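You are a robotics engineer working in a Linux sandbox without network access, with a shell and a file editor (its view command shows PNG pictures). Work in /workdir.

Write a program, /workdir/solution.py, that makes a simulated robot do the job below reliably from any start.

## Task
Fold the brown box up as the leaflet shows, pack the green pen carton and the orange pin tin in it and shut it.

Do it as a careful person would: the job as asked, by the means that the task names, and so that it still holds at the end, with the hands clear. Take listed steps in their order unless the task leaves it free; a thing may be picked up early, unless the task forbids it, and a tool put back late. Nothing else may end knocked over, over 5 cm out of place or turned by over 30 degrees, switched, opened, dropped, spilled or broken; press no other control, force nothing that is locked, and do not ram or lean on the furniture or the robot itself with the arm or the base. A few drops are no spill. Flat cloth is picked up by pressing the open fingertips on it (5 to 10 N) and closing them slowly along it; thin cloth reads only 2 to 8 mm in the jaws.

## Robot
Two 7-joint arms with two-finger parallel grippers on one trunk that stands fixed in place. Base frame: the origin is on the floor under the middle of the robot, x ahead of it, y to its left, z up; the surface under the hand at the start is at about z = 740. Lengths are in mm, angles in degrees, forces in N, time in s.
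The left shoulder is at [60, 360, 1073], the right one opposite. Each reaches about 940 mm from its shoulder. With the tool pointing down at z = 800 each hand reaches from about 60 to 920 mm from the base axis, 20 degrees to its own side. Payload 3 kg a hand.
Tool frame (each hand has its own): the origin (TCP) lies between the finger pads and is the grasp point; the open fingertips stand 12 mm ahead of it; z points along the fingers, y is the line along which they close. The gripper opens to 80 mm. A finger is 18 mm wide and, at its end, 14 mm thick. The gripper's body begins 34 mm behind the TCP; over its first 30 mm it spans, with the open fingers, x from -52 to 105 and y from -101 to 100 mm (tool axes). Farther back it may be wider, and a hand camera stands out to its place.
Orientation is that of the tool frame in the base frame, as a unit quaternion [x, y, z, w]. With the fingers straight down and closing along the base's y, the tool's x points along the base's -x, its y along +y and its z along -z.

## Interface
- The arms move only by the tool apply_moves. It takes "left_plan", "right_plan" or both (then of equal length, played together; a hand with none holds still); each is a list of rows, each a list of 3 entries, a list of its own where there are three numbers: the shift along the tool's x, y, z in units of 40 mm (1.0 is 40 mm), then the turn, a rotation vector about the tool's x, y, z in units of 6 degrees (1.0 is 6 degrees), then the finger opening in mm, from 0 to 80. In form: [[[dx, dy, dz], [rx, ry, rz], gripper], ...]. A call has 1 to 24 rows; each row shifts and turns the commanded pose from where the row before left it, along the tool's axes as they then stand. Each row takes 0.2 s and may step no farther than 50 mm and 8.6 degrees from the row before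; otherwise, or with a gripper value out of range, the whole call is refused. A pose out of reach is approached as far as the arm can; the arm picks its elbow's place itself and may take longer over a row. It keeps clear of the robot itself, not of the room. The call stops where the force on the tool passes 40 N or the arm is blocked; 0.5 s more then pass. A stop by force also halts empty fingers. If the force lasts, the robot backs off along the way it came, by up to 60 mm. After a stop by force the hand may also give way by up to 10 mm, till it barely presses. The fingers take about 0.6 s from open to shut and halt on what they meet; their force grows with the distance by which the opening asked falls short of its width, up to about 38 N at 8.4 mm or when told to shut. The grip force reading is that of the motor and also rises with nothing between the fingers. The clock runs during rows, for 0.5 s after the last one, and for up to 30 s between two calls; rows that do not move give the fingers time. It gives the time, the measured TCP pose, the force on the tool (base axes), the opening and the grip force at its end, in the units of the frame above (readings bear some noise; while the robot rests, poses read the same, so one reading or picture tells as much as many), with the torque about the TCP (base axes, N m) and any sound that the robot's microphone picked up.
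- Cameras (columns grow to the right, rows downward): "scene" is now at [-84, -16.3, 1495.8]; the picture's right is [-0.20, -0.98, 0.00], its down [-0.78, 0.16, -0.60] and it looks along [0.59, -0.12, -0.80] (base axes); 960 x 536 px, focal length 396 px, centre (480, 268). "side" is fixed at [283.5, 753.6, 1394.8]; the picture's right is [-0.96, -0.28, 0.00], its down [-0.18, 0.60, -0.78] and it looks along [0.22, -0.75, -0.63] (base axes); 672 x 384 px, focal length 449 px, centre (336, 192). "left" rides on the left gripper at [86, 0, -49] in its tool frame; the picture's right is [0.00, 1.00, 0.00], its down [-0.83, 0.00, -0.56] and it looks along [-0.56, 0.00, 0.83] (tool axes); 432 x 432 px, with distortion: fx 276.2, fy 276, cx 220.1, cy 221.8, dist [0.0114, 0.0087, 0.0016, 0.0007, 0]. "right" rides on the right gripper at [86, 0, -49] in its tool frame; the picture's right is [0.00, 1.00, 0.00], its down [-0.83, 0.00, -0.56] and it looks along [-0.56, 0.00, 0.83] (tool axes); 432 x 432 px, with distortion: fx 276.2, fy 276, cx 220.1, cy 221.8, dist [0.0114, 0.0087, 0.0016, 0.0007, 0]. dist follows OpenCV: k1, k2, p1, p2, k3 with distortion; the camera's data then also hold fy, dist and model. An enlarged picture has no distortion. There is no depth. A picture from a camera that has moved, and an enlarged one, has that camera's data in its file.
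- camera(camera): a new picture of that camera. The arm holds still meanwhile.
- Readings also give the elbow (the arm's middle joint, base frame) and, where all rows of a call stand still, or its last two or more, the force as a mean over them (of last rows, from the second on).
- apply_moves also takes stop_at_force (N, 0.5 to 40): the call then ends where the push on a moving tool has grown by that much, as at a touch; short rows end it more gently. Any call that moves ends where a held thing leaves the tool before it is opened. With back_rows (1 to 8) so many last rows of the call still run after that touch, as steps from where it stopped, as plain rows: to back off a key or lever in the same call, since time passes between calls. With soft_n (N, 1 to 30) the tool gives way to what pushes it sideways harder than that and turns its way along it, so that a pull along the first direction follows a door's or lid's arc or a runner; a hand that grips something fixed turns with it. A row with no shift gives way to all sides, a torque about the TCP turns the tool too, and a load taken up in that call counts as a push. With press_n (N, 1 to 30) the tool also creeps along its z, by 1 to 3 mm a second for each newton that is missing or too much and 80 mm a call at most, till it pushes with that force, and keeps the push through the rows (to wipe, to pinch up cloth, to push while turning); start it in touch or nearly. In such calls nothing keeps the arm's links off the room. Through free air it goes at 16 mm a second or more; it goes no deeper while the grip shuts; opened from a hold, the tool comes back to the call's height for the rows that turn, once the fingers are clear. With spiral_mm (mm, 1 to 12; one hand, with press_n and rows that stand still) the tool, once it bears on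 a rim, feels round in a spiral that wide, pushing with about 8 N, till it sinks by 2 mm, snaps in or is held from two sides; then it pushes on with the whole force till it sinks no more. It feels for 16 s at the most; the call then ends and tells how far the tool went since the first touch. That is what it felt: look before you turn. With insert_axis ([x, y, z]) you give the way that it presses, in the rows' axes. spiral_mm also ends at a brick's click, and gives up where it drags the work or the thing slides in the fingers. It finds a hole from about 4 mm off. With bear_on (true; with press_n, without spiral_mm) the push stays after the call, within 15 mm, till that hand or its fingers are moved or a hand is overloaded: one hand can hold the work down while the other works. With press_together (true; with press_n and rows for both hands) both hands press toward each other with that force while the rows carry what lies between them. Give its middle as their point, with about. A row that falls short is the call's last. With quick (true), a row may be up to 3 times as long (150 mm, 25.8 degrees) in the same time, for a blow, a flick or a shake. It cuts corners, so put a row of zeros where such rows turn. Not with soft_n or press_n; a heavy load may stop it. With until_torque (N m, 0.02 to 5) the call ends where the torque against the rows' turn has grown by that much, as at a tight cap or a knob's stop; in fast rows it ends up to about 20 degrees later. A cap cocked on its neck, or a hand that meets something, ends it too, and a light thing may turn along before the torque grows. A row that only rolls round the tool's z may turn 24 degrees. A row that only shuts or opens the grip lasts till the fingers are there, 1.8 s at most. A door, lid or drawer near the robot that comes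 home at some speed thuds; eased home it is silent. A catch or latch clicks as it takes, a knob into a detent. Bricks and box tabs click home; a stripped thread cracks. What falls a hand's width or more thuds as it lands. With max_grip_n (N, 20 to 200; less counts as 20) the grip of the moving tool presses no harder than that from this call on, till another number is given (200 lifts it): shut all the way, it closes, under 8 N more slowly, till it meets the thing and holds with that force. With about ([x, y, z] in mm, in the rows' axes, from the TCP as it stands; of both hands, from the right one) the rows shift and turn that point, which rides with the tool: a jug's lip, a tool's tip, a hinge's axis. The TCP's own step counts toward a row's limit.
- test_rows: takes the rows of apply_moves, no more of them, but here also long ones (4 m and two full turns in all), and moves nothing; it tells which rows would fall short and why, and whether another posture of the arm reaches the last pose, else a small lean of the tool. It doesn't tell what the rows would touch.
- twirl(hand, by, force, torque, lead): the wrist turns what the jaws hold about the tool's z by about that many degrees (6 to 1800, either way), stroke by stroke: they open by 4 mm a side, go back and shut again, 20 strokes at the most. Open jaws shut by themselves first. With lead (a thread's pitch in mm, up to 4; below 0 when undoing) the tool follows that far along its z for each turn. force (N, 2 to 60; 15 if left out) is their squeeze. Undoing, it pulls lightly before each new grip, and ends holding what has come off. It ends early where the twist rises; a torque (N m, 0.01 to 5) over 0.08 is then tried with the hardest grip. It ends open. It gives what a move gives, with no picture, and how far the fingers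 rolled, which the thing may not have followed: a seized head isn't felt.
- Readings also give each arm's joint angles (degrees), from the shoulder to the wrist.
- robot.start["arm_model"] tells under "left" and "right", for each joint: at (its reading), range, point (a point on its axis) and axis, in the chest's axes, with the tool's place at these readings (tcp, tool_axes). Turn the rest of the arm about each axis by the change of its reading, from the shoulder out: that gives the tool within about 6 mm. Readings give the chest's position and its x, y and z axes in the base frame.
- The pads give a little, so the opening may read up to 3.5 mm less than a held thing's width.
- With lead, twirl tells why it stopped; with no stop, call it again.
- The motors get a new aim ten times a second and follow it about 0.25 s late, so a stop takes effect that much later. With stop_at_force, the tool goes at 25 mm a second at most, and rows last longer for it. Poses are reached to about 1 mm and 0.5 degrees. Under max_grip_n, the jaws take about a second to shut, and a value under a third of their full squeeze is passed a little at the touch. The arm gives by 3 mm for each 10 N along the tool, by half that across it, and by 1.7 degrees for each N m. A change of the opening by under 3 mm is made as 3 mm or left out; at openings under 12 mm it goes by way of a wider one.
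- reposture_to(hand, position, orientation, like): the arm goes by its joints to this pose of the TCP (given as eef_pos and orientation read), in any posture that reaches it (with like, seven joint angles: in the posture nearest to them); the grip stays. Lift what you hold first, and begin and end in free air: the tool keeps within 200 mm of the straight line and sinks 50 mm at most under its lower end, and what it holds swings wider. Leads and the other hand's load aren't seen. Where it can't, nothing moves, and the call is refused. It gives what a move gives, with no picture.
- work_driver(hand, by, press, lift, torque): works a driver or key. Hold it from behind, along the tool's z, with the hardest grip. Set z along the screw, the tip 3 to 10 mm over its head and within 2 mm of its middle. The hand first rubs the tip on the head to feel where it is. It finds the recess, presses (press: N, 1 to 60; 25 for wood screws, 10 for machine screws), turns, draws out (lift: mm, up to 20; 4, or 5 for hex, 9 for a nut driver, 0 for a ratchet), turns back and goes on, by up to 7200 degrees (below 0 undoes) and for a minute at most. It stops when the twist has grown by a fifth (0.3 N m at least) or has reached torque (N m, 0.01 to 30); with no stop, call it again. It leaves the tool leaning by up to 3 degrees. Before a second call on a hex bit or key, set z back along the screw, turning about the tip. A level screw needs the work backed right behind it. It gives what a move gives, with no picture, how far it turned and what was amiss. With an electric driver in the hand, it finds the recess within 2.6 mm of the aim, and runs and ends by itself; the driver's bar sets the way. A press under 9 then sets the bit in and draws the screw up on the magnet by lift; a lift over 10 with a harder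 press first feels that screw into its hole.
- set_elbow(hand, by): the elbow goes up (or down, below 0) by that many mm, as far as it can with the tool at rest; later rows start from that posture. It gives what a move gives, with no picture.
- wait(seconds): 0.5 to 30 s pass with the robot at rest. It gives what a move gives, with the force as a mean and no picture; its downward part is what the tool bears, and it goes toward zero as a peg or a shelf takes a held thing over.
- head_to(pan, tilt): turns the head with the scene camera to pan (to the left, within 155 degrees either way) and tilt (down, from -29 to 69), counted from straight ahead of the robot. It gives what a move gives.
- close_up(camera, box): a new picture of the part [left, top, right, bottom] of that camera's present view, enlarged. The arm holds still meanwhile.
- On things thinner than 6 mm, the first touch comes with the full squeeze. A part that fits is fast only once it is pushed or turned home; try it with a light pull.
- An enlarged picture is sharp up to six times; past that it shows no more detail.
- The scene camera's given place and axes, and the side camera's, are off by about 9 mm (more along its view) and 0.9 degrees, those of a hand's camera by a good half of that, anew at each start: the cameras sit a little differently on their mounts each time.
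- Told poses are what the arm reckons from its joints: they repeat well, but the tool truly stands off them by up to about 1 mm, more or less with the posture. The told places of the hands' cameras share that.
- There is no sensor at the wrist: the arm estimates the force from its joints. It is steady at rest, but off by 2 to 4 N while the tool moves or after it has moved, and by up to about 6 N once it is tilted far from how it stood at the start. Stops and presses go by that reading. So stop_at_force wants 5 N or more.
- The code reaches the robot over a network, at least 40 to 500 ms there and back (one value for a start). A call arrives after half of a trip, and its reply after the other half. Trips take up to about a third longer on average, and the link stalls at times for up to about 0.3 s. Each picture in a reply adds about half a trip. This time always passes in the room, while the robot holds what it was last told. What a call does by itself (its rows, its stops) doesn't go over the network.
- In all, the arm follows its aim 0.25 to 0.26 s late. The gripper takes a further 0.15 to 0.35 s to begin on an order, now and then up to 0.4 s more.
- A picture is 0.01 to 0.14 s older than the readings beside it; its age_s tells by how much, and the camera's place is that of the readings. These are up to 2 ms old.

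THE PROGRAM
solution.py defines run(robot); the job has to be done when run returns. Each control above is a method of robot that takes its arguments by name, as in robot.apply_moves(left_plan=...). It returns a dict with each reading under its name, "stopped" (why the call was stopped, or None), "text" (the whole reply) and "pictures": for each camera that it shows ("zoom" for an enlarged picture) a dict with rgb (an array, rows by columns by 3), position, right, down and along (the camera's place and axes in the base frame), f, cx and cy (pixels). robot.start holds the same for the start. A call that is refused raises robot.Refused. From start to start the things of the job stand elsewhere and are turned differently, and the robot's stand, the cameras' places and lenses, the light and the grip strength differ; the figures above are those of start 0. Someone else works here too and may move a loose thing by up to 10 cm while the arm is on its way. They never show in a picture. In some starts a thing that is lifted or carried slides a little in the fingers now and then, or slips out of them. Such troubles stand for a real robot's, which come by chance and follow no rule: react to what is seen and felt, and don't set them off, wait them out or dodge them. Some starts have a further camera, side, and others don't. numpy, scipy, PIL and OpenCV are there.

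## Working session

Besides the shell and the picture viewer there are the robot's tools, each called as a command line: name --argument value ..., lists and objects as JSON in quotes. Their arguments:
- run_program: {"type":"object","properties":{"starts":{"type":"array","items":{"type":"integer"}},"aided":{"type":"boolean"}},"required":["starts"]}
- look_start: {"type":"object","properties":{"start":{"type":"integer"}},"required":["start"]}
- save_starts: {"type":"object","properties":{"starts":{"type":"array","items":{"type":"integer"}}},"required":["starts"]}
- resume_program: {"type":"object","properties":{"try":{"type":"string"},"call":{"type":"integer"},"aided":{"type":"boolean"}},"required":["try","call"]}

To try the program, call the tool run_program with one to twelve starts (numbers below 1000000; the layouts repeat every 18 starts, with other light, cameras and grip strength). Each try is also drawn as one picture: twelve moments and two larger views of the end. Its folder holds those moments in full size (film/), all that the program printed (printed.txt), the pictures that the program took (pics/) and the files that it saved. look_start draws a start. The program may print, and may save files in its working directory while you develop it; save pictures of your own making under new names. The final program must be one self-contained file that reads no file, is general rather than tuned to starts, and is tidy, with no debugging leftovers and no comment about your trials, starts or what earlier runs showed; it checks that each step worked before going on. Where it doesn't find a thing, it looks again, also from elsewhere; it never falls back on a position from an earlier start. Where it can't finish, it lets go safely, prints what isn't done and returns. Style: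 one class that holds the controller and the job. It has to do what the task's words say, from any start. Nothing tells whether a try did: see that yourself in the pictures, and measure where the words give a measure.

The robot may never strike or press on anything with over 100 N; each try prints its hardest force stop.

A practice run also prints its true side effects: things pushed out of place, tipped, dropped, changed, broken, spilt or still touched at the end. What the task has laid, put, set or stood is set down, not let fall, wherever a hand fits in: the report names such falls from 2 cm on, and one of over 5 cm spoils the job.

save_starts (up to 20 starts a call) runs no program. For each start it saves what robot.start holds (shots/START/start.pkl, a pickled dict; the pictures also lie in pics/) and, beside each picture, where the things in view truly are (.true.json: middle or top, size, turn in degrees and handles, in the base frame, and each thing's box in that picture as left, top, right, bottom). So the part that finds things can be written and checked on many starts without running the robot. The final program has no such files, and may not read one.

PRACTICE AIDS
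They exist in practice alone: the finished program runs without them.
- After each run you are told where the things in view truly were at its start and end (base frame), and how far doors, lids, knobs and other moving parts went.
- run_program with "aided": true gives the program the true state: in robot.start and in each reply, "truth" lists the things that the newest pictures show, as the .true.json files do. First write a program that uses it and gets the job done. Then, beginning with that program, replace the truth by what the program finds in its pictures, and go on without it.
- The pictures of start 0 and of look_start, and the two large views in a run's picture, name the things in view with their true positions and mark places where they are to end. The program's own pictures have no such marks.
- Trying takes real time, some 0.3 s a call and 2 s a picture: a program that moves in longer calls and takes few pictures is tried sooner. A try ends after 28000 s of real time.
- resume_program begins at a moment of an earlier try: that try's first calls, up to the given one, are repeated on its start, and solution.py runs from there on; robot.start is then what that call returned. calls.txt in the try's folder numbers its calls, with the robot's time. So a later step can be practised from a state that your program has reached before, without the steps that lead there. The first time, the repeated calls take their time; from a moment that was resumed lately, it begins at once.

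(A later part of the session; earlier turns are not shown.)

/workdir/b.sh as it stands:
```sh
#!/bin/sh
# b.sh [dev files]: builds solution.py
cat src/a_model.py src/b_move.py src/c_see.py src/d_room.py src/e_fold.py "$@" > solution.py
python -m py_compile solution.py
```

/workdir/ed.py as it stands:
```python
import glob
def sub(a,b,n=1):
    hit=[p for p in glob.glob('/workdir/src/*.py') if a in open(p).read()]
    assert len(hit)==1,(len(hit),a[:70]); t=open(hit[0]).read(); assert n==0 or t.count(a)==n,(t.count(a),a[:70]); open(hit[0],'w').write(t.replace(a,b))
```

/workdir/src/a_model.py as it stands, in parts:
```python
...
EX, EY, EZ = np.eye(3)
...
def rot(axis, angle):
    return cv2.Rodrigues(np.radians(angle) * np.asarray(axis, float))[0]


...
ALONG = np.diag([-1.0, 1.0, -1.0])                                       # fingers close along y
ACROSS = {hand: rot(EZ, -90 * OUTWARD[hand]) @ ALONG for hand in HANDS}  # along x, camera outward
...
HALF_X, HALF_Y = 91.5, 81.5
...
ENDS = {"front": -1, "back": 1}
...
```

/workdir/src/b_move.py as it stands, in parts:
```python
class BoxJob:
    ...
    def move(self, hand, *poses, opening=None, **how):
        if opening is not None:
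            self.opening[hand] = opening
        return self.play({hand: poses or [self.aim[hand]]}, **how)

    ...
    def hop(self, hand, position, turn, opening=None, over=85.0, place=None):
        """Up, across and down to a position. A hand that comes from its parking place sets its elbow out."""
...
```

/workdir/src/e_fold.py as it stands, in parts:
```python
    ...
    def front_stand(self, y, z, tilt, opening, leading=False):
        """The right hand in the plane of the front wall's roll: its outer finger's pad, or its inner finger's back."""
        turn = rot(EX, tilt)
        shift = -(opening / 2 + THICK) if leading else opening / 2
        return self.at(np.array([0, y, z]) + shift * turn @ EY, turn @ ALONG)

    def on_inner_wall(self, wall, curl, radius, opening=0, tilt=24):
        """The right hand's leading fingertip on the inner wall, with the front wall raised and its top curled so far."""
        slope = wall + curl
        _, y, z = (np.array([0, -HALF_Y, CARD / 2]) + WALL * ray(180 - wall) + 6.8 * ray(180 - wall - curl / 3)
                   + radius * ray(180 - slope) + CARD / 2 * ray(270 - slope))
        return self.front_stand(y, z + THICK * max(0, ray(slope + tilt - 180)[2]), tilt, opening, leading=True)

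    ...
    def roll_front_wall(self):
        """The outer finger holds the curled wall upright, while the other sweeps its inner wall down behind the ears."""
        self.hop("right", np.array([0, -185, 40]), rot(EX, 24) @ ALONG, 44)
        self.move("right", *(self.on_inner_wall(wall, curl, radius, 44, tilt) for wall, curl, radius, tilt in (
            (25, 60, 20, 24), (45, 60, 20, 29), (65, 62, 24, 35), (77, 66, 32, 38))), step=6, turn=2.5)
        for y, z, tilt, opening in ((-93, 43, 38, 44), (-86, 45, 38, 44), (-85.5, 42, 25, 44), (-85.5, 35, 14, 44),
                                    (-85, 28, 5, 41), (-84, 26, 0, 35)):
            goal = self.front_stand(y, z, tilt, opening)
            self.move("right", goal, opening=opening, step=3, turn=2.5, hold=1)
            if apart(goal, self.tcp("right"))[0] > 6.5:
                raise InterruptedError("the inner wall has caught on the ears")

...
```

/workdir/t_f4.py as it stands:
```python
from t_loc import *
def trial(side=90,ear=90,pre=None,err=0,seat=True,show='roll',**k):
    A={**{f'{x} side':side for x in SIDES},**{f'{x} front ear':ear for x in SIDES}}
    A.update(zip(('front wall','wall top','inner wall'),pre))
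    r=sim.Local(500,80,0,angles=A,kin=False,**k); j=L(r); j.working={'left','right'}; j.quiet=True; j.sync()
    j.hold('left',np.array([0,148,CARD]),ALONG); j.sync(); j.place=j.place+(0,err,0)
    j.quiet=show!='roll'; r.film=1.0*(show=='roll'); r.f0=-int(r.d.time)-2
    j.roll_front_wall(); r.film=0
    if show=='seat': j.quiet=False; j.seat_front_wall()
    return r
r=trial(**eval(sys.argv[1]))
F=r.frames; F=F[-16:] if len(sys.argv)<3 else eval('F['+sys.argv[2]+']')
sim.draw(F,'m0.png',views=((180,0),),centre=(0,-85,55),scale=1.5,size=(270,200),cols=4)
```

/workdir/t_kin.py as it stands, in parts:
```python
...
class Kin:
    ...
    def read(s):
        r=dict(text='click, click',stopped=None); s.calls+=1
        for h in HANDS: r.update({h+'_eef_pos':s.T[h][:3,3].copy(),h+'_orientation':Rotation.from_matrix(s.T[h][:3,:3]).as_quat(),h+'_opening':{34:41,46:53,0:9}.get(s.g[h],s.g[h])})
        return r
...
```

View /workdir/m0.png

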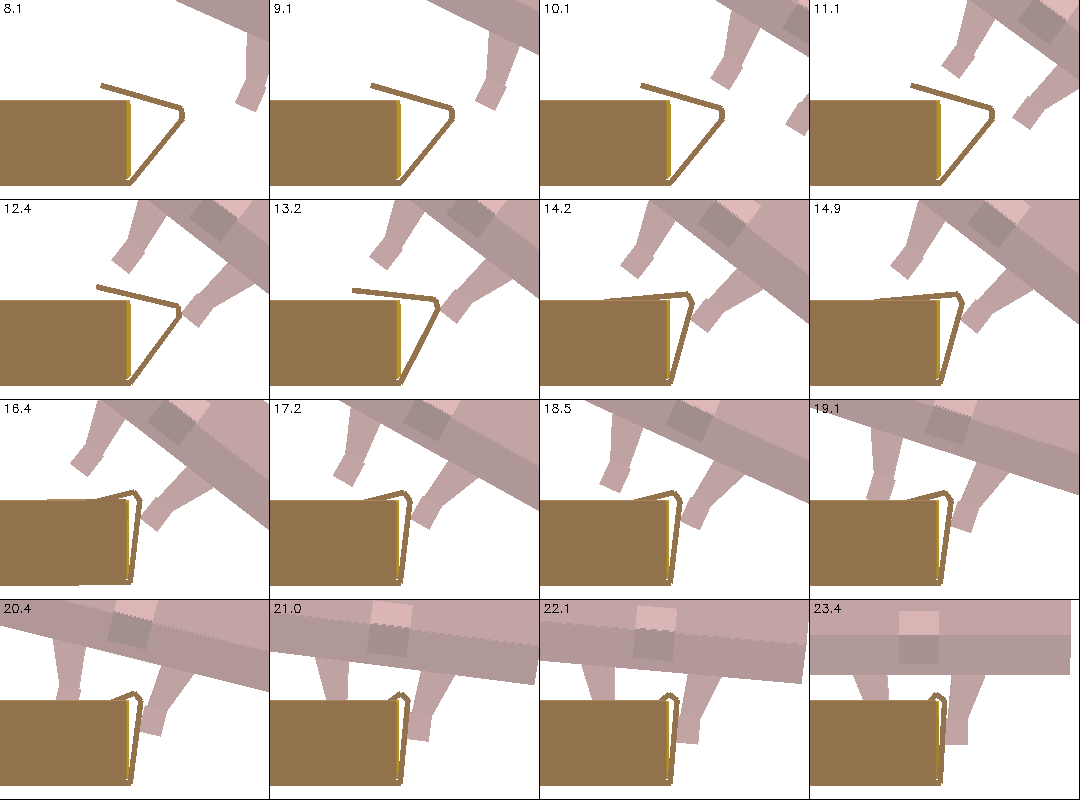

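```bash
cd /workdir; cat > /tmp/e.py <<'E'
from ed import sub
sub('''        self.hop("right", np.array([0, -185, 40]), rot(EX, 24) @ ALONG, 44)
        self.move("right", *(self.on_inner_wall(wall, curl, radius, 44, tilt) for wall, curl, radius, tilt in (
            (25, 60, 20, 24), (45, 60, 20, 29), (65, 62, 24, 35), (77, 66, 32, 38))), step=6, turn=2.5)
        for y, z, tilt, opening in ((-93, 43, 38, 44), (-86, 45, 38, 44), (-85.5, 42, 25, 44), (-85.5, 35, 14, 44),
                                    (-85, 28, 5, 41), (-84, 26, 0, 35)):
''','''        self.hop("right", np.array([0, -200, 40]), rot(EX, 24) @ ALONG, 56)
        self.move("right", *(self.on_inner_wall(wall, curl, radius, 56, tilt) for wall, curl, radius, tilt in (
            (25, 60, 20, 24), (45, 60, 20, 29), (65, 62, 24, 35), (77, 68, 32, 38))), step=6, turn=2.5)
        for y, z, tilt, opening in ((-108, 37, 38, 56), (-97, 41, 38, 50), (-86, 45, 38, 44), (-85.5, 42, 25, 44),
                                    (-85.5, 35, 14, 44), (-85, 28, 5, 41), (-84, 26, 0, 35)):
''')
sub('for depth in (7, 6, 5, 5):','for depth in (6, 5, 4, 4):')
E
PYTHONPATH=. python /tmp/e.py && ./b.sh && python t_f3.py "[dict(side=90,pre=p,err=e,seat=False) for p in((36,7,28),(36,13,77),(40,30,70),(52,44,71)) for e in(2,-2)]"; echo "VERBOSE=0; SAVE=1; LAST=6" > dev/conf.py; ./b.sh dev/log.py
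```

```text
90 (36, 7, 28) -2  roll 88/85/59 e90 s89 F14 E91 W91; clicks 0 stops 0
90 (36, 7, 28) 2  roll 88/80/61 e90 s89 F16 E91 W91; clicks 0 stops 0
90 (36, 13, 77) 2  STOP the inner 64/-3/94 e88 s88 F18 E88 W64; clicks 0 stops 0
90 (36, 13, 77) -2  roll 87/29/114 e90 s90 F7 E90 W87; clicks 0 stops 0
90 (40, 30, 70) 2  roll 88/46/95 e90 s88 F9 E90 W88; clicks 0 stops 0
90 (40, 30, 70) -2  roll 86/47/97 e90 s90 F8 E90 W86; clicks 0 stops 0
90 (52, 44, 71) 2  roll 89/57/85 e90 s88 F8 E90 W89; clicks 0 stops 0
90 (52, 44, 71) -2  roll 86/57/88 e90 s90 F7 E90 W86; clicks 0 stops 0
```

run_program --starts '[8,17,0,6]' --aided true

```text
start 8: the program ran to its end; ended at 375 s after 208 calls; force stops 4, the hardest at 41 N; side effects: none; picture: runs/060_start8/film.png
truly, at the start (base frame, mm): brown box middle [538.0, 124.0, 742.0], turned -23.0 degrees; green pen carton middle [481.0, -225.0, 749.0], turned 102.0 degrees; brown box inside top [539.0, 125.0, 743.0], turned -23.0 degrees; orange pin tin middle [741.0, -204.0, 749.0], turned 16.0 degrees; brown box inner wall middle [471.0, -33.0, 742.0], turned to 0.0 degrees (shut 90.0, open 0.0); brown box wall top middle [483.0, -5.0, 742.0], turned to -0.0 degrees (shut 90.0, open 0.0); brown box right front ear middle [606.0, -22.0, 742.0], turned to 0.0 degrees (shut 90.0, open 0.0); brown box front wall middle [495.0, 23.0, 742.0], turned to 0.0 degrees (shut 90.0, open 0.0); brown box back wall middle [581.0, 224.0, 742.0], turned to -0.1 degrees (shut 90.0, open 0.0); brown box left side middle [428.0, 170.0, 742.0], turned to -0.0 degrees (shut 90.0, open 0.0); brown box left back ear middle [470.0, 269.0, 742.0], turned to -0.0 degrees (shut 90.0, open 0.0); brown box right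 side middle [648.0, 77.0, 742.0], turned to -0.0 degrees (shut 90.0, open 0.0); brown box right back ear middle [690.0, 176.0, 742.0], turned to -0.0 degrees (shut 90.0, open 0.0); brown box left front ear middle [386.0, 71.0, 742.0], turned to -0.0 degrees (shut 90.0, open 0.0); brown box lid middle [621.0, 320.0, 742.0], turned to 0.1 degrees (shut 90.0, open 0.0); brown box left lid wing middle [523.0, 365.0, 742.0], turned to -0.0 degrees (shut 90.0, open 0.0)
truly, at the end (base frame, mm): brown box middle [504.0, -125.0, 742.0], turned -1.0 degrees; green pen carton middle [793.0, -275.0, 749.0], turned 0.0 degrees; brown box inside top [504.0, -123.0, 743.0], turned -1.0 degrees; orange pin tin middle [741.0, -204.0, 749.0], turned 16.0 degrees; brown box inner wall middle [502.0, -295.0, 742.0], turned to 0.0 degrees (shut 90.0, open 0.0); thumb nut middle [680.0, 600.0, 747.0], turned 90.0 degrees; brown box left front ear middle [393.0, -227.0, 767.0], turned to -30.1 degrees (shut 90.0, open 0.0); brown box wall top middle [503.0, -265.0, 742.0], turned to 0.0 degrees (shut 90.0, open 0.0)
truly, parts that move: brown box inner wall turns from 90 (shut) to 0 (open) degrees: 0 at the start, 0 to 0 on the way, 0 at the end; brown box wall top turns from 90 (shut) to 0 (open) degrees: -0 at the start, -0 to 0.1 on the way, 0 at the end; brown box right front ear turns from 90 (shut) to 0 (open) degrees: 0 at the start, -68.2 to 0.2 on the way, -36 at the end; brown box front wall turns from 90 (shut) to 0 (open) degrees: 0 at the start, 0 to 0.6 on the way, 0.5 at the end; brown box back wall turns from 90 (shut) to 0 (open) degrees: -0.1 at the start, -0.9 to 0.1 on the way, -0.4 at the end; brown box left side turns from 90 (shut) to 0 (open) degrees: -0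 at the start, -0 to 157.8 on the way, 81.7 at the end; brown box left back ear turns from 90 (shut) to 0 (open) degrees: -0 at the start, -68.1 to -0 on the way, -36.8 at the end; brown box right side turns from 90 (shut) to 0 (open) degrees: -0 at the start, -0 to 157.9 on the way, 91.3 at the end
Stopped: folding the front ears in failed. Not done: folding the front ears in; rolling the front wall over them.
calls 208 t 375.1

start 17: the program ran to its end; ended at 261 s after 141 calls; force stops 0; side effects: none; picture: runs/060_start17/film.png
truly, at the start (base frame, mm): brown box middle [448.0, 276.0, 741.0], turned -13.0 degrees; green pen carton middle [404.0, -44.0, 749.0], turned 102.0 degrees; brown box inside top [449.0, 278.0, 743.0], turned -13.0 degrees; orange pin tin middle [624.0, 46.0, 749.0], turned 79.0 degrees; brown box left side middle [332.0, 303.0, 741.0], turned to 0.0 degrees (shut 90.0, open 0.0); brown box back wall middle [473.0, 383.0, 741.0], turned to -0.0 degrees (shut 90.0, open 0.0); brown box left back ear middle [357.0, 408.0, 741.0], turned to 0.0 degrees (shut 90.0, open 0.0); brown box left front ear middle [308.0, 198.0, 741.0], turned to -0.0 degrees (shut 90.0, open 0.0); brown box front wall middle [424.0, 170.0, 741.0], turned to -0.0 degrees (shut 90.0, open 0.0); brown box right side middle [564.0, 249.0, 741.0], turned to 0.0 degrees (shut 90.0, open 0.0); brown box lid middle [496.0, 484.0, 741.0], turned to 0.0 degrees (shut 90.0, open 0.0); brown box left lid wing middle [392.0, 512.0, 741.0], turned to 0.0 degrees (shut 90.0, open 0.0); brown box wall top middle [417.0, 140.0, 741.0], turned to -0.0 degrees (shut 90.0, open 0.0); brown box right back ear middle [588.0, 354.0, 741.0], turned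 to 0.0 degrees (shut 90.0, open 0.0); brown box right front ear middle [540.0, 144.0, 741.0], turned to -0.0 degrees (shut 90.0, open 0.0); brown box inner wall middle [410.0, 110.0, 741.0], turned to -0.0 degrees (shut 90.0, open 0.0)
truly, at the end (base frame, mm): brown box middle [548.0, 68.0, 742.0], turned -5.0 degrees; green pen carton middle [300.0, -22.0, 749.0], turned 90.0 degrees; brown box inside top [548.0, 70.0, 743.0], turned -5.0 degrees; orange pin tin middle [732.0, -70.0, 749.0], turned 78.0 degrees; brown box lid flap middle [573.0, 380.0, 741.0], turned to -0.0 degrees (shut 90.0, open 0.0); brown box left lid wing middle [457.0, 293.0, 742.0], turned to 0.3 degrees (shut 90.0, open 0.0); brown box lid middle [565.0, 281.0, 741.0], turned to 0.0 degrees (shut 90.0, open 0.0); thumb nut middle [580.0, 800.0, 747.0], turned 90.0 degrees
truly, parts that move: brown box left side turns from 90 (shut) to 0 (open) degrees: 0 at the start, 0 to 158.2 on the way, 92 at the end; brown box back wall turns from 90 (shut) to 0 (open) degrees: -0 at the start, -0.2 to 0.1 on the way, -0 at the end; brown box left back ear turns from 90 (shut) to 0 (open) degrees: 0 at the start, -69.2 to 0 on the way, -37.3 at the end; brown box left front ear turns from 90 (shut) to 0 (open) degrees: -0 at the start, -69.3 to 0.2 on the way, -37.4 at the end; brown box front wall turns from 90 (shut) to 0 (open) degrees: -0 at the start, -0 to 0.1 on the way, -0 at the end; brown box right side turns from 90 (shut) to 0 (open) degrees: 0 at the start, 0 to 158.1 on the way, 90 at the end; brown box lid turns from 90 (shut) to 0 (open) degrees: 0 at the start, -0.1 to 0.2 on the way, 0 at the end; brown box left lid wing turns from 90 (shut) to 0 (open) degrees: 0 at the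 start, 0 to 0.3 on the way, 0.3 at the end
Stopped: the box can't be made out. Not done: folding the other side up; folding the front ears in; rolling the front wall over them.
calls 141 t 261.3

start 0: the program ran to its end; ended at 457 s after 245 calls; force stops 3, the hardest at 40 N; side effects: none; picture: runs/060_start0/film.png
truly, at the start (base frame, mm): brown box middle [574.0, 65.0, 741.0], turned -14.0 degrees; green pen carton middle [402.0, -190.0, 749.0], turned 144.0 degrees; brown box inside top [575.0, 67.0, 743.0], turned -14.0 degrees; orange pin tin middle [562.0, -185.0, 749.0], turned 175.0 degrees; brown box left back ear middle [485.0, 198.0, 741.0], turned to 0.0 degrees (shut 90.0, open 0.0); brown box back wall middle [601.0, 171.0, 741.0], turned to -0.0 degrees (shut 90.0, open 0.0); brown box left side middle [459.0, 94.0, 741.0], turned to 0.0 degrees (shut 90.0, open 0.0); brown box left lid wing middle [522.0, 302.0, 741.0], turned to 0.0 degrees (shut 90.0, open 0.0); brown box lid middle [626.0, 272.0, 741.0], turned to 0.0 degrees (shut 90.0, open 0.0); brown box right back ear middle [716.0, 140.0, 741.0], turned to 0.0 degrees (shut 90.0, open 0.0); brown box inner wall middle [533.0, -100.0, 741.0], turned to -0.0 degrees (shut 90.0, open 0.0); brown box left front ear middle [433.0, -10.0, 741.0], turned to -0.0 degrees (shut 90.0, open 0.0); brown box front wall middle [548.0, -41.0, 741.0], turned to -0.0 degrees (shut 90.0, open 0.0); brown box right side middle [690.0, 36.0, 741.0], turned to 0.0 degrees (shut 90.0, open 0.0); brown box wall top middle [540.0, -71.0, 741.0], turned to -0.0 degrees (shut 90.0, open 0.0); brown box right lid wing middle [732.0, 249.0, 741.0], turned to 0.0 degrees (shut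 90.0, open 0.0)
truly, at the end (base frame, mm): brown box middle [493.0, -66.0, 742.0], turned -7.0 degrees; green pen carton middle [707.0, -183.0, 749.0], turned -120.0 degrees; brown box inside top [493.0, -64.0, 743.0], turned -7.0 degrees; orange pin tin middle [792.0, -228.0, 749.0], turned -170.0 degrees; thumb nut middle [580.0, 650.0, 747.0], turned 90.0 degrees; die spring middle [660.0, 650.0, 752.0], turned 90.0 degrees; brown box inner wall middle [471.0, -235.0, 742.0], turned to 0.1 degrees (shut 90.0, open 0.0)
truly, parts that move: brown box left back ear turns from 90 (shut) to 0 (open) degrees: 0 at the start, -65.5 to 0 on the way, -35.1 at the end; brown box back wall turns from 90 (shut) to 0 (open) degrees: -0 at the start, -0.5 to 0.1 on the way, -0 at the end; brown box left side turns from 90 (shut) to 0 (open) degrees: 0 at the start, -0.1 to 157.1 on the way, 81.9 at the end; brown box left lid wing turns from 90 (shut) to 0 (open) degrees: 0 at the start, 0 to 0.3 on the way, 0.3 at the end; brown box lid turns from 90 (shut) to 0 (open) degrees: 0 at the start, -0.1 to 0.3 on the way, 0 at the end; brown box right back ear turns from 90 (shut) to 0 (open) degrees: 0 at the start, -68 to 0 on the way, -35.6 at the end; brown box inner wall turns from 90 (shut) to 0 (open) degrees: -0 at the start, -0 to 0.2 on the way, 0.1 at the end; brown box left front ear turns from 90 (shut) to 0 (open) degrees: -0 at the start, -65.6 to 0.1 on the way, -30.2 at the end
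Stopped: folding the front ears in failed. Not done: folding the front ears in; rolling the front wall over them.
calls 245 t 457.2

start 6: the program ran to its end; ended at 321 s after 155 calls; force stops 0; side effects: none; picture: runs/060_start6/film.png
truly, at the start (base frame, mm): brown box middle [535.0, 147.0, 741.0], turned 23.0 degrees; green pen carton middle [533.0, -15.0, 752.0], turned -170.0 degrees; brown box inside top [534.0, 149.0, 743.0], turned 23.0 degrees; orange pin tin middle [704.0, 22.0, 751.0], turned -156.0 degrees; brown box left front ear middle [468.0, 1.0, 741.0], turned to -0.0 degrees (shut 90.0, open 0.0); brown box right lid wing middle [548.0, 389.0, 741.0], turned to 0.0 degrees (shut 90.0, open 0.0); brown box inner wall middle [602.0, -9.0, 741.0], turned to 0.0 degrees (shut 90.0, open 0.0); brown box wall top middle [590.0, 19.0, 741.0], turned to 0.0 degrees (shut 90.0, open 0.0); brown box right back ear middle [602.0, 293.0, 741.0], turned to 0.0 degrees (shut 90.0, open 0.0); brown box lid middle [450.0, 343.0, 741.0], turned to 0.0 degrees (shut 90.0, open 0.0); brown box front wall middle [578.0, 47.0, 741.0], turned to -0.0 degrees (shut 90.0, open 0.0); brown box back wall middle [492.0, 248.0, 741.0], turned to 0.0 degrees (shut 90.0, open 0.0); brown box lid flap middle [411.0, 435.0, 741.0], turned to 0.0 degrees (shut 90.0, open 0.0); brown box left side middle [425.0, 100.0, 742.0], turned to 0.0 degrees (shut 90.0, open 0.0); brown box right side middle [644.0, 195.0, 741.0], turned to 0.0 degrees (shut 90.0, open 0.0); brown box left lid wing middle [350.0, 304.0, 741.0], turned to 0.0 degrees (shut 90.0, open 0.0)
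truly, at the end (base frame, mm): brown box middle [477.0, 68.0, 742.0], turned -1.0 degrees; green pen carton middle [755.0, -72.0, 749.0], turned -165.0 degrees; brown box inside top [477.0, 70.0, 743.0], turned -1.0 degrees; orange pin tin middle [745.0, -1.0, 749.0], turned 114.0 degrees; brown box lid flap middle [480.0, 381.0, 742.0], turned to -0.0 degrees (shut 90.0, open 0.0); brown box left lid wing middle [371.0, 286.0, 742.0], turned to 0.3 degrees (shut 90.0, open 0.0); brown box lid middle [479.0, 281.0, 742.0], turned to 0.0 degrees (shut 90.0, open 0.0); brown box right lid wing middle [588.0, 284.0, 742.0], turned to 1.3 degrees (shut 90.0, open 0.0)
truly, parts that move: brown box left front ear turns from 90 (shut) to 0 (open) degrees: -0 at the start, -63.8 to -0 on the way, -33.7 at the end; brown box right lid wing turns from 90 (shut) to 0 (open) degrees: 0 at the start, 0 to 1.5 on the way, 1.3 at the end; brown box inner wall turns from 90 (shut) to 0 (open) degrees: 0 at the start, 0 to 0 on the way, -0 at the end; brown box wall top turns from 90 (shut) to 0 (open) degrees: 0 at the start, -0.1 to 0 on the way, -0.1 at the end; brown box right back ear turns from 90 (shut) to 0 (open) degrees: 0 at the start, -62.4 to 0.3 on the way, -32.2 at the end; brown box lid turns from 90 (shut) to 0 (open) degrees: 0 at the start, 0 to 0.1 on the way, 0 at the end; brown box front wall turns from 90 (shut) to 0 (open) degrees: -0 at the start, -0 to 0.5 on the way, 0.1 at the end; brown box back wall turns from 90 (shut) to 0 (open) degrees: 0 at the start, 0 to 0 on the way, -0 at the end
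Stopped: the box can't be made out. Not done: folding the other side up; folding the front ears in; rolling the front wall over them.
calls 155 t 320.7
```

```bash
cd /workdir; cat > /tmp/e.py <<'E'
from ed import sub
sub('''        self.hop("right", np.array([0, -200, 40]), rot(EX, 24) @ ALONG, 56)
        self.move("right", *(self.on_inner_wall(wall, curl, radius, 56, tilt) for wall, curl, radius, tilt in (
            (25, 60, 20, 24), (45, 60, 20, 29), (65, 62, 24, 35), (77, 68, 32, 38))), step=6, turn=2.5)
        for y, z, tilt, opening in ((-108, 37, 38, 56), (-97, 41, 38, 50), (-86, 45, 38, 44), (-85.5, 42, 25, 44),
                                    (-85.5, 35, 14, 44), (-85, 28, 5, 41), (-84, 26, 0, 35)):
''','''        self.hop("right", np.array([0, -215, 33]), rot(EX, 20) @ ALONG, 80)
        self.move("right", *(self.on_inner_wall(wall, curl, radius, 80, tilt) for wall, curl, radius, tilt in (
            (25, 55, 22, 20), (45, 50, 26, 30), (65, 48, 32, 39), (80, 48, 38, 45))), step=6, turn=2.5)
        for y, z, tilt, opening in ((-118, 27, 45, 80), (-108, 35, 42, 68), (-96, 41, 37, 56), (-86, 44, 32, 44),
                                    (-85.5, 35, 14, 44), (-85, 28, 5, 41), (-84, 26, 0, 35)):
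''')
sub('''                     ("right", (0, -130, 45), rot(EX, 33) @ ALONG, 44),
''','')
sub('78, 164, ACROSS','78, 158, ACROSS')
sub('np.array([k * (HALF_X - 9), m * 120.3, 17])','np.array([k * (HALF_X + 7), m * 120.3, 17])')
sub('''np.arange(-9 if "ear" in name else 0, 136, 3.0)]
            if name == "front wall":''','''np.arange(-42 if "ear" in name else 0, 136, 3.0)]
            if name.endswith("side"):  # folding a side far over bends its ears outward
                options = [{name: angle, **{name.replace("side", f"{end} ear"): bend * (angle > 60) for end in ENDS}}
                           for angle, bend in product(np.arange(0, 112, 3.0), (-10, -20, -30))]
            if name == "front wall":''')
E
PYTHONPATH=. python /tmp/e.py && ./b.sh && python t_f3.py "[dict(side=s,pre=p,err=e,seat=False) for s in (84,88) for p in((36,7,28),(47,7,28),(36,13,54),(36,13,77),(52,44,71)) for e in(2,-2)]"; ./b.sh dev/log.py
```

```text
84 (36, 7, 28) -2  roll 88/62/82 e90 s87 F15 E96 W91; clicks 0 stops 0
84 (36, 7, 28) 2  roll 89/54/86 e91 s86 F13 E96 W91; clicks 0 stops 0
84 (47, 7, 28) 2  roll 89/54/86 e91 s86 F13 E96 W91; clicks 0 stops 0
84 (47, 7, 28) -2  roll 88/62/82 e90 s87 F15 E96 W91; clicks 0 stops 0
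84 (36, 13, 54) 2  roll 89/40/100 e90 s85 F10 E94 W91; clicks 0 stops 0
84 (36, 13, 54) -2  roll 88/44/100 e89 s85 F8 E90 W88; clicks 0 stops 0
84 (36, 13, 77) 2  roll 76/8/113 e89 s91 F17 E94 W76; clicks 0 stops 0
84 (36, 13, 77) -2  STOP the inner 69/6/113 e89 s90 F24 E91 W70; clicks 0 stops 0
84 (52, 44, 71) 2  roll 88/53/88 e90 s86 F9 E90 W88; clicks 0 stops 0
84 (52, 44, 71) -2  roll 87/57/88 e89 s88 F6 E90 W87; clicks 0 stops 0
88 (36, 7, 28) 2  roll 89/68/71 e91 s88 F10 E94 W91; clicks 0 stops 0
88 (36, 7, 28) -2  roll 88/75/68 e90 s88 F10 E94 W91; clicks 0 stops 0
88 (47, 7, 28) 2  roll 89/68/71 e91 s88 F10 E94 W91; clicks 0 stops 0
88 (47, 7, 28) -2  roll 88/75/68 e90 s88 F10 E94 W91; clicks 0 stops 0
88 (36, 13, 54) 2  roll 89/42/98 e90 s86 F10 E92 W90; clicks 0 stops 0
88 (36, 13, 54) -2  roll 88/46/97 e90 s86 F7 E90 W89; clicks 0 stops 0
88 (36, 13, 77) 2  roll 77/7/115 e89 s90 F17 E89 W77; clicks 0 stops 0
88 (36, 13, 77) -2  roll 72/8/111 e89 s90 F23 E91 W72; clicks 0 stops 0
88 (52, 44, 71) 2  roll 88/56/86 e90 s86 F9 E90 W88; clicks 0 stops 0
88 (52, 44, 71) -2  roll 87/58/88 e89 s89 F6 E89 W87; clicks 0 stops 0
```

```bash
cd /workdir; ./b.sh; python t_f4.py "dict(side=88,pre=(36,13,77),err=-2)" "2:18" | cut -c1-120
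```

```text
  8.1 r [   0. -215.   33.] [0. 0. 0.]  
 12.8 r [   0.  -106.7   54.9] [ 0. -1.  0.] FW=49 WT=17 
 14.9 r [  0.  -89.7  55.3] [ 0. -1. -0.] FW=37 WT=13 
 16.4 r [  0.  -82.7  57.8] [-0. -2.  0.] FW=47 
 18.1 r [  0.  -73.6  57.9] [-0. -7.  1.] FW=61 
 19.6 r [  0.  -67.3  55.7] [  0. -14.  -1.] WT=2 IW=94 
 22.1 r [  0.  -64.2  40.3] [ 0. -8.  7.] FW=68 IW=105 
 23.8 r [  0.  -64.6  29.8] [ 0. -6. 15.] WT=6 IW=113 LS=90 RS=90 
 25.1 r [  0.  -66.5  26. ] [ 0.  0. 16.] FW=72 WT=8 
      touches {'right/shankm x wall top': 6.8}  clear 999
```

View /workdir/m0.png

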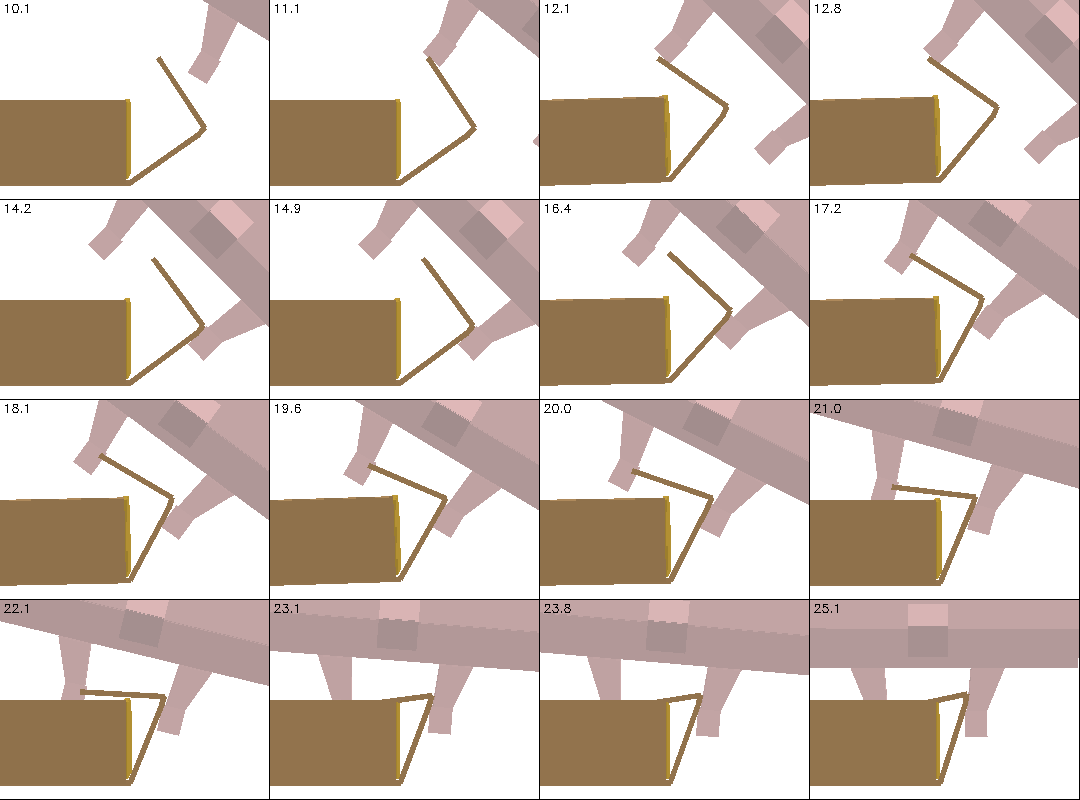

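```bash
cd /workdir; cat > /tmp/e.py <<'E'
from ed import sub
s=open('src/e_fold.py').read()
a=s.index('        self.hop("right", np.array([0, -215, 33])'); b=s.index('            goal = self.front_stand(y, z, tilt, opening)')
s=s[:a]+'''        self.hop("right", np.array([0, -200, 40]), rot(EX, 24) @ ALONG, 50)
        self.move("right", *(self.on_inner_wall(wall, 56, radius, 50, tilt)
                             for wall, radius, tilt in ((25, 20, 24), (45, 22, 33), (65, 24, 42))), step=6, turn=2.5)
        for y, z, tilt, opening in ((-112, 35, 46, 50), (-98, 42, 48, 50), (-86, 44, 45, 50), (-85.5, 42, 30, 46),
                                    (-85.5, 35, 14, 42), (-85, 28, 5, 39), (-84, 26, 0, 35)):
'''+s[b:]
open('src/e_fold.py','w').write(s)
E
PYTHONPATH=. python /tmp/e.py && ./b.sh && python t_f3.py "[dict(side=s,pre=p,err=e,seat=False) for s in (87,) for p in((47,7,28),(36,13,54),(36,13,77),(44,13,70),(50,13,64),(52,44,71),(40,35,10)) for e in(2,-2)]+[dict(side=84,pre=p,err=2,seat=False) for p in ((47,7,28),(50,13,64))]"; ./b.sh dev/log.py
```

```text
87 (47, 7, 28) -2  roll 88/73/71 e90 s88 F11 E95 W91; clicks 0 stops 0
87 (47, 7, 28) 2  roll 89/69/72 e91 s88 F16 E95 W91; clicks 0 stops 0
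87 (36, 13, 54) 2  roll 89/43/97 e91 s86 F10 E93 W90; clicks 0 stops 0
87 (36, 13, 54) -2  roll 88/48/96 e90 s86 F8 E90 W88; clicks 0 stops 0
87 (36, 13, 77) -2  roll 88/30/114 e90 s87 F6 E90 W88; clicks 0 stops 0
87 (36, 13, 77) 2  roll 89/28/112 e90 s85 F8 E90 W89; clicks 0 stops 0
87 (44, 13, 70) 2  roll 89/32/109 e90 s85 F9 E90 W89; clicks 0 stops 0
87 (44, 13, 70) -2  roll 89/35/109 e90 s86 F6 E90 W89; clicks 0 stops 0
87 (50, 13, 64) 2  roll 89/35/105 e90 s85 F9 E90 W89; clicks 0 stops 0
87 (50, 13, 64) -2  roll 89/39/105 e90 s86 F7 E90 W89; clicks 0 stops 0
87 (52, 44, 71) 2  roll 88/55/87 e90 s86 F9 E90 W88; clicks 0 stops 0
87 (52, 44, 71) -2  roll 87/58/87 e89 s88 F6 E89 W87; clicks 0 stops 0
87 (40, 35, 10) 2  roll 90/86/52 e92 s89 F10 E96 W91; clicks 0 stops 0
87 (40, 35, 10) -2  roll 88/92/49 e90 s90 F11 E96 W91; clicks 0 stops 0
84 (47, 7, 28) 2  roll 89/53/87 e91 s86 F14 E107 W93; clicks 0 stops 0
84 (50, 13, 64) 2  roll 90/35/105 e91 s85 F10 E92 W90; clicks 0 stops 0
```

run_program --starts '[8,17,0,6]' --aided true

```text
start 8: the program ran to its end; ended at 896 s after 464 calls; force stops 3, the hardest at 40 N; side effects: none; picture: runs/061_start8/film.png
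truly, at the start (base frame, mm): brown box middle [538.0, 124.0, 742.0], turned -23.0 degrees; green pen carton middle [481.0, -225.0, 749.0], turned 102.0 degrees; brown box inside top [539.0, 125.0, 743.0], turned -23.0 degrees; orange pin tin middle [741.0, -204.0, 749.0], turned 16.0 degrees; brown box inner wall middle [471.0, -33.0, 742.0], turned to 0.0 degrees (shut 90.0, open 0.0); brown box wall top middle [483.0, -5.0, 742.0], turned to -0.0 degrees (shut 90.0, open 0.0); brown box right front ear middle [606.0, -22.0, 742.0], turned to 0.0 degrees (shut 90.0, open 0.0); brown box front wall middle [495.0, 23.0, 742.0], turned to 0.0 degrees (shut 90.0, open 0.0); brown box back wall middle [581.0, 224.0, 742.0], turned to -0.1 degrees (shut 90.0, open 0.0); brown box left side middle [428.0, 170.0, 742.0], turned to -0.0 degrees (shut 90.0, open 0.0); brown box left back ear middle [470.0, 269.0, 742.0], turned to -0.0 degrees (shut 90.0, open 0.0); brown box right side middle [648.0, 77.0, 742.0], turned to -0.0 degrees (shut 90.0, open 0.0); brown box right back ear middle [690.0, 176.0, 742.0], turned to -0.0 degrees (shut 90.0, open 0.0); brown box left front ear middle [386.0, 71.0, 742.0], turned to -0.0 degrees (shut 90.0, open 0.0); brown box lid middle [621.0, 320.0, 742.0], turned to 0.1 degrees (shut 90.0, open 0.0); brown box left lid wing middle [523.0, 365.0, 742.0], turned to -0.0 degrees (shut 90.0, open 0.0)
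truly, at the end (base frame, mm): brown box middle [503.0, -139.0, 742.0], turned -1.0 degrees; green pen carton middle [793.0, -276.0, 749.0], turned 0.0 degrees; brown box inside top [503.0, -137.0, 743.0], turned -1.0 degrees; orange pin tin middle [741.0, -204.0, 749.0], turned 16.0 degrees; brown box wall top middle [502.0, -254.0, 788.0], turned to 39.9 degrees (shut 90.0, open 0.0); brown box inner wall middle [502.0, -228.0, 799.0], turned to 73.2 degrees (shut 90.0, open 0.0); thumb nut middle [680.0, 600.0, 747.0], turned 90.0 degrees; brown box front wall middle [502.0, -237.0, 763.0], turned to 52.0 degrees (shut 90.0, open 0.0); brown box left front ear middle [440.0, -217.0, 770.0], turned to 89.0 degrees (shut 90.0, open 0.0)
truly, parts that move: brown box inner wall turns from 90 (shut) to 0 (open) degrees: 0 at the start, 0 to 128 on the way, 73.2 at the end; brown box wall top turns from 90 (shut) to 0 (open) degrees: -0 at the start, -0 to 71 on the way, 39.9 at the end; brown box right front ear turns from 90 (shut) to 0 (open) degrees: 0 at the start, -34.6 to 155.2 on the way, 88.2 at the end; brown box front wall turns from 90 (shut) to 0 (open) degrees: 0 at the start, 0 to 90.6 on the way, 52 at the end; brown box back wall turns from 90 (shut) to 0 (open) degrees: -0.1 at the start, -0.4 to 3.3 on the way, -0 at the end; brown box left side turns from 90 (shut) to 0 (open) degrees: -0 at the start, -0 to 152 on the way, 88.2 at the end; brown box left back ear turns from 90 (shut) to 0 (open) degrees: -0 at the start, -48.4 to 0.1 on the way, -22.5 at the end; brown box right side turns from 90 (shut) to 0 (open) degrees: -0 at the start, -0 to 148.6 on the way, 86.4 at the end
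Stopped: rolling the front wall over them failed. Not done: rolling the front wall over them.
calls 464 t 896.4

start 17: the program ran to its end; ended at 513 s after 263 calls; force stops 0; side effects: none; picture: runs/061_start17/film.png
truly, at the start (base frame, mm): brown box middle [448.0, 276.0, 741.0], turned -13.0 degrees; green pen carton middle [404.0, -44.0, 749.0], turned 102.0 degrees; brown box inside top [449.0, 278.0, 743.0], turned -13.0 degrees; orange pin tin middle [624.0, 46.0, 749.0], turned 79.0 degrees; brown box left side middle [332.0, 303.0, 741.0], turned to 0.0 degrees (shut 90.0, open 0.0); brown box back wall middle [473.0, 383.0, 741.0], turned to -0.0 degrees (shut 90.0, open 0.0); brown box left back ear middle [357.0, 408.0, 741.0], turned to 0.0 degrees (shut 90.0, open 0.0); brown box left front ear middle [308.0, 198.0, 741.0], turned to -0.0 degrees (shut 90.0, open 0.0); brown box front wall middle [424.0, 170.0, 741.0], turned to -0.0 degrees (shut 90.0, open 0.0); brown box right side middle [564.0, 249.0, 741.0], turned to 0.0 degrees (shut 90.0, open 0.0); brown box lid middle [496.0, 484.0, 741.0], turned to 0.0 degrees (shut 90.0, open 0.0); brown box left lid wing middle [392.0, 512.0, 741.0], turned to 0.0 degrees (shut 90.0, open 0.0); brown box wall top middle [417.0, 140.0, 741.0], turned to -0.0 degrees (shut 90.0, open 0.0); brown box right back ear middle [588.0, 354.0, 741.0], turned to 0.0 degrees (shut 90.0, open 0.0); brown box right front ear middle [540.0, 144.0, 741.0], turned to -0.0 degrees (shut 90.0, open 0.0); brown box inner wall middle [410.0, 110.0, 741.0], turned to -0.0 degrees (shut 90.0, open 0.0)
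truly, at the end (base frame, mm): brown box middle [549.0, 68.0, 741.0], turned -4.0 degrees; green pen carton middle [322.0, -46.0, 749.0], turned 105.0 degrees; brown box inside top [549.0, 70.0, 743.0], turned -4.0 degrees; orange pin tin middle [732.0, -72.0, 749.0], turned 93.0 degrees; brown box lid flap middle [572.0, 380.0, 742.0], turned to 0.0 degrees (shut 90.0, open 0.0); brown box left lid wing middle [457.0, 292.0, 742.0], turned to 0.3 degrees (shut 90.0, open 0.0); thumb nut middle [580.0, 800.0, 747.0], turned 90.0 degrees; brown box lid middle [564.0, 281.0, 741.0], turned to -0.0 degrees (shut 90.0, open 0.0)
truly, parts that move: brown box left side turns from 90 (shut) to 0 (open) degrees: 0 at the start, 0 to 150.4 on the way, 88.8 at the end; brown box back wall turns from 90 (shut) to 0 (open) degrees: -0 at the start, -0.1 to 4 on the way, 0 at the end; brown box left back ear turns from 90 (shut) to 0 (open) degrees: 0 at the start, -42.2 to 0.2 on the way, -19.1 at the end; brown box left front ear turns from 90 (shut) to 0 (open) degrees: -0 at the start, -42.3 to 157.3 on the way, 89.6 at the end; brown box front wall turns from 90 (shut) to 0 (open) degrees: -0 at the start, -0 to 91 on the way, 89.6 at the end; brown box right side turns from 90 (shut) to 0 (open) degrees: 0 at the start, 0 to 148.4 on the way, 88.8 at the end; brown box lid turns from 90 (shut) to 0 (open) degrees: 0 at the start, -0.1 to 0.1 on the way, -0 at the end; brown box left lid wing turns from 90 (shut) to 0 (open) degrees: 0 at the start, 0 to 0.4 on the way, 0.3 at the end
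The box is folded, packed and shut.
calls 263 t 513.4

start 0: the program ran to its end; ended at 946 s after 462 calls; force stops 2, the hardest at 40 N; side effects: none; picture: runs/061_start0/film.png
truly, at the start (base frame, mm): brown box middle [574.0, 65.0, 741.0], turned -14.0 degrees; green pen carton middle [402.0, -190.0, 749.0], turned 144.0 degrees; brown box inside top [575.0, 67.0, 743.0], turned -14.0 degrees; orange pin tin middle [562.0, -185.0, 749.0], turned 175.0 degrees; brown box left back ear middle [485.0, 198.0, 741.0], turned to 0.0 degrees (shut 90.0, open 0.0); brown box back wall middle [601.0, 171.0, 741.0], turned to -0.0 degrees (shut 90.0, open 0.0); brown box left side middle [459.0, 94.0, 741.0], turned to 0.0 degrees (shut 90.0, open 0.0); brown box left lid wing middle [522.0, 302.0, 741.0], turned to 0.0 degrees (shut 90.0, open 0.0); brown box lid middle [626.0, 272.0, 741.0], turned to 0.0 degrees (shut 90.0, open 0.0); brown box right back ear middle [716.0, 140.0, 741.0], turned to 0.0 degrees (shut 90.0, open 0.0); brown box inner wall middle [533.0, -100.0, 741.0], turned to -0.0 degrees (shut 90.0, open 0.0); brown box left front ear middle [433.0, -10.0, 741.0], turned to -0.0 degrees (shut 90.0, open 0.0); brown box front wall middle [548.0, -41.0, 741.0], turned to -0.0 degrees (shut 90.0, open 0.0); brown box right side middle [690.0, 36.0, 741.0], turned to 0.0 degrees (shut 90.0, open 0.0); brown box wall top middle [540.0, -71.0, 741.0], turned to -0.0 degrees (shut 90.0, open 0.0); brown box right lid wing middle [732.0, 249.0, 741.0], turned to 0.0 degrees (shut 90.0, open 0.0)
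truly, at the end (base frame, mm): brown box middle [499.0, -69.0, 742.0], turned -5.0 degrees; green pen carton middle [707.0, -182.0, 749.0], turned -120.0 degrees; brown box inside top [499.0, -67.0, 743.0], turned -5.0 degrees; orange pin tin middle [793.0, -227.0, 749.0], turned -169.0 degrees; thumb nut middle [580.0, 650.0, 747.0], turned 90.0 degrees; die spring middle [660.0, 650.0, 752.0], turned 90.0 degrees
truly, parts that move: brown box left back ear turns from 90 (shut) to 0 (open) degrees: 0 at the start, -38.7 to 0 on the way, -17 at the end; brown box back wall turns from 90 (shut) to 0 (open) degrees: -0 at the start, -0 to 2.1 on the way, -0 at the end; brown box left side turns from 90 (shut) to 0 (open) degrees: 0 at the start, 0 to 149.5 on the way, 87.2 at the end; brown box left lid wing turns from 90 (shut) to 0 (open) degrees: 0 at the start, 0 to 0.5 on the way, 0.5 at the end; brown box lid turns from 90 (shut) to 0 (open) degrees: 0 at the start, -0.1 to 0.5 on the way, 0 at the end; brown box right back ear turns from 90 (shut) to 0 (open) degrees: 0 at the start, -28 to 0.2 on the way, -11.9 at the end; brown box inner wall turns from 90 (shut) to 0 (open) degrees: -0 at the start, -0 to 129.7 on the way, 75.8 at the end; brown box left front ear turns from 90 (shut) to 0 (open) degrees: -0 at the start, -38.7 to 153.8 on the way, 88.1 at the end
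Stopped: rolling the front wall over them failed. Not done: rolling the front wall over them.
calls 462 t 945.7

start 6: the program ran to its end; ended at 640 s after 286 calls; force stops 0; side effects: none; picture: runs/061_start6/film.png
truly, at the start (base frame, mm): brown box middle [535.0, 147.0, 741.0], turned 23.0 degrees; green pen carton middle [533.0, -15.0, 752.0], turned -170.0 degrees; brown box inside top [534.0, 149.0, 743.0], turned 23.0 degrees; orange pin tin middle [704.0, 22.0, 751.0], turned -156.0 degrees; brown box left front ear middle [468.0, 1.0, 741.0], turned to -0.0 degrees (shut 90.0, open 0.0); brown box right lid wing middle [548.0, 389.0, 741.0], turned to 0.0 degrees (shut 90.0, open 0.0); brown box inner wall middle [602.0, -9.0, 741.0], turned to 0.0 degrees (shut 90.0, open 0.0); brown box wall top middle [590.0, 19.0, 741.0], turned to 0.0 degrees (shut 90.0, open 0.0); brown box right back ear middle [602.0, 293.0, 741.0], turned to 0.0 degrees (shut 90.0, open 0.0); brown box lid middle [450.0, 343.0, 741.0], turned to 0.0 degrees (shut 90.0, open 0.0); brown box front wall middle [578.0, 47.0, 741.0], turned to -0.0 degrees (shut 90.0, open 0.0); brown box back wall middle [492.0, 248.0, 741.0], turned to 0.0 degrees (shut 90.0, open 0.0); brown box lid flap middle [411.0, 435.0, 741.0], turned to 0.0 degrees (shut 90.0, open 0.0); brown box left side middle [425.0, 100.0, 742.0], turned to 0.0 degrees (shut 90.0, open 0.0); brown box right side middle [644.0, 195.0, 741.0], turned to 0.0 degrees (shut 90.0, open 0.0); brown box left lid wing middle [350.0, 304.0, 741.0], turned to 0.0 degrees (shut 90.0, open 0.0)
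truly, at the end (base frame, mm): brown box middle [480.0, 66.0, 742.0], turned 0.0 degrees; green pen carton middle [755.0, -71.0, 749.0], turned -165.0 degrees; brown box inside top [480.0, 68.0, 743.0], turned 0.0 degrees; orange pin tin middle [732.0, 12.0, 749.0], turned 159.0 degrees; brown box lid flap middle [482.0, 379.0, 742.0], turned to 0.0 degrees (shut 90.0, open 0.0); brown box left lid wing middle [373.0, 284.0, 742.0], turned to 0.2 degrees (shut 90.0, open 0.0); brown box lid middle [481.0, 280.0, 741.0], turned to 0.0 degrees (shut 90.0, open 0.0)
truly, parts that move: brown box left front ear turns from 90 (shut) to 0 (open) degrees: -0 at the start, -56.4 to 157.4 on the way, 89.6 at the end; brown box right lid wing turns from 90 (shut) to 0 (open) degrees: 0 at the start, 0 to 1.2 on the way, 0.8 at the end; brown box inner wall turns from 90 (shut) to 0 (open) degrees: 0 at the start, 0 to 129 on the way, 99.6 at the end; brown box wall top turns from 90 (shut) to 0 (open) degrees: 0 at the start, 0 to 79.6 on the way, 79.5 at the end; brown box right back ear turns from 90 (shut) to 0 (open) degrees: 0 at the start, -35.3 to 0.1 on the way, -15.5 at the end; brown box lid turns from 90 (shut) to 0 (open) degrees: 0 at the start, -0.1 to 0.1 on the way, 0 at the end; brown box front wall turns from 90 (shut) to 0 (open) degrees: -0 at the start, -0.1 to 90.6 on the way, 89.6 at the end; brown box back wall turns from 90 (shut) to 0 (open) degrees: 0 at the start, -0.1 to 2.2 on the way, -0 at the end
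The box is folded, packed and shut.
calls 286 t 640.0
```

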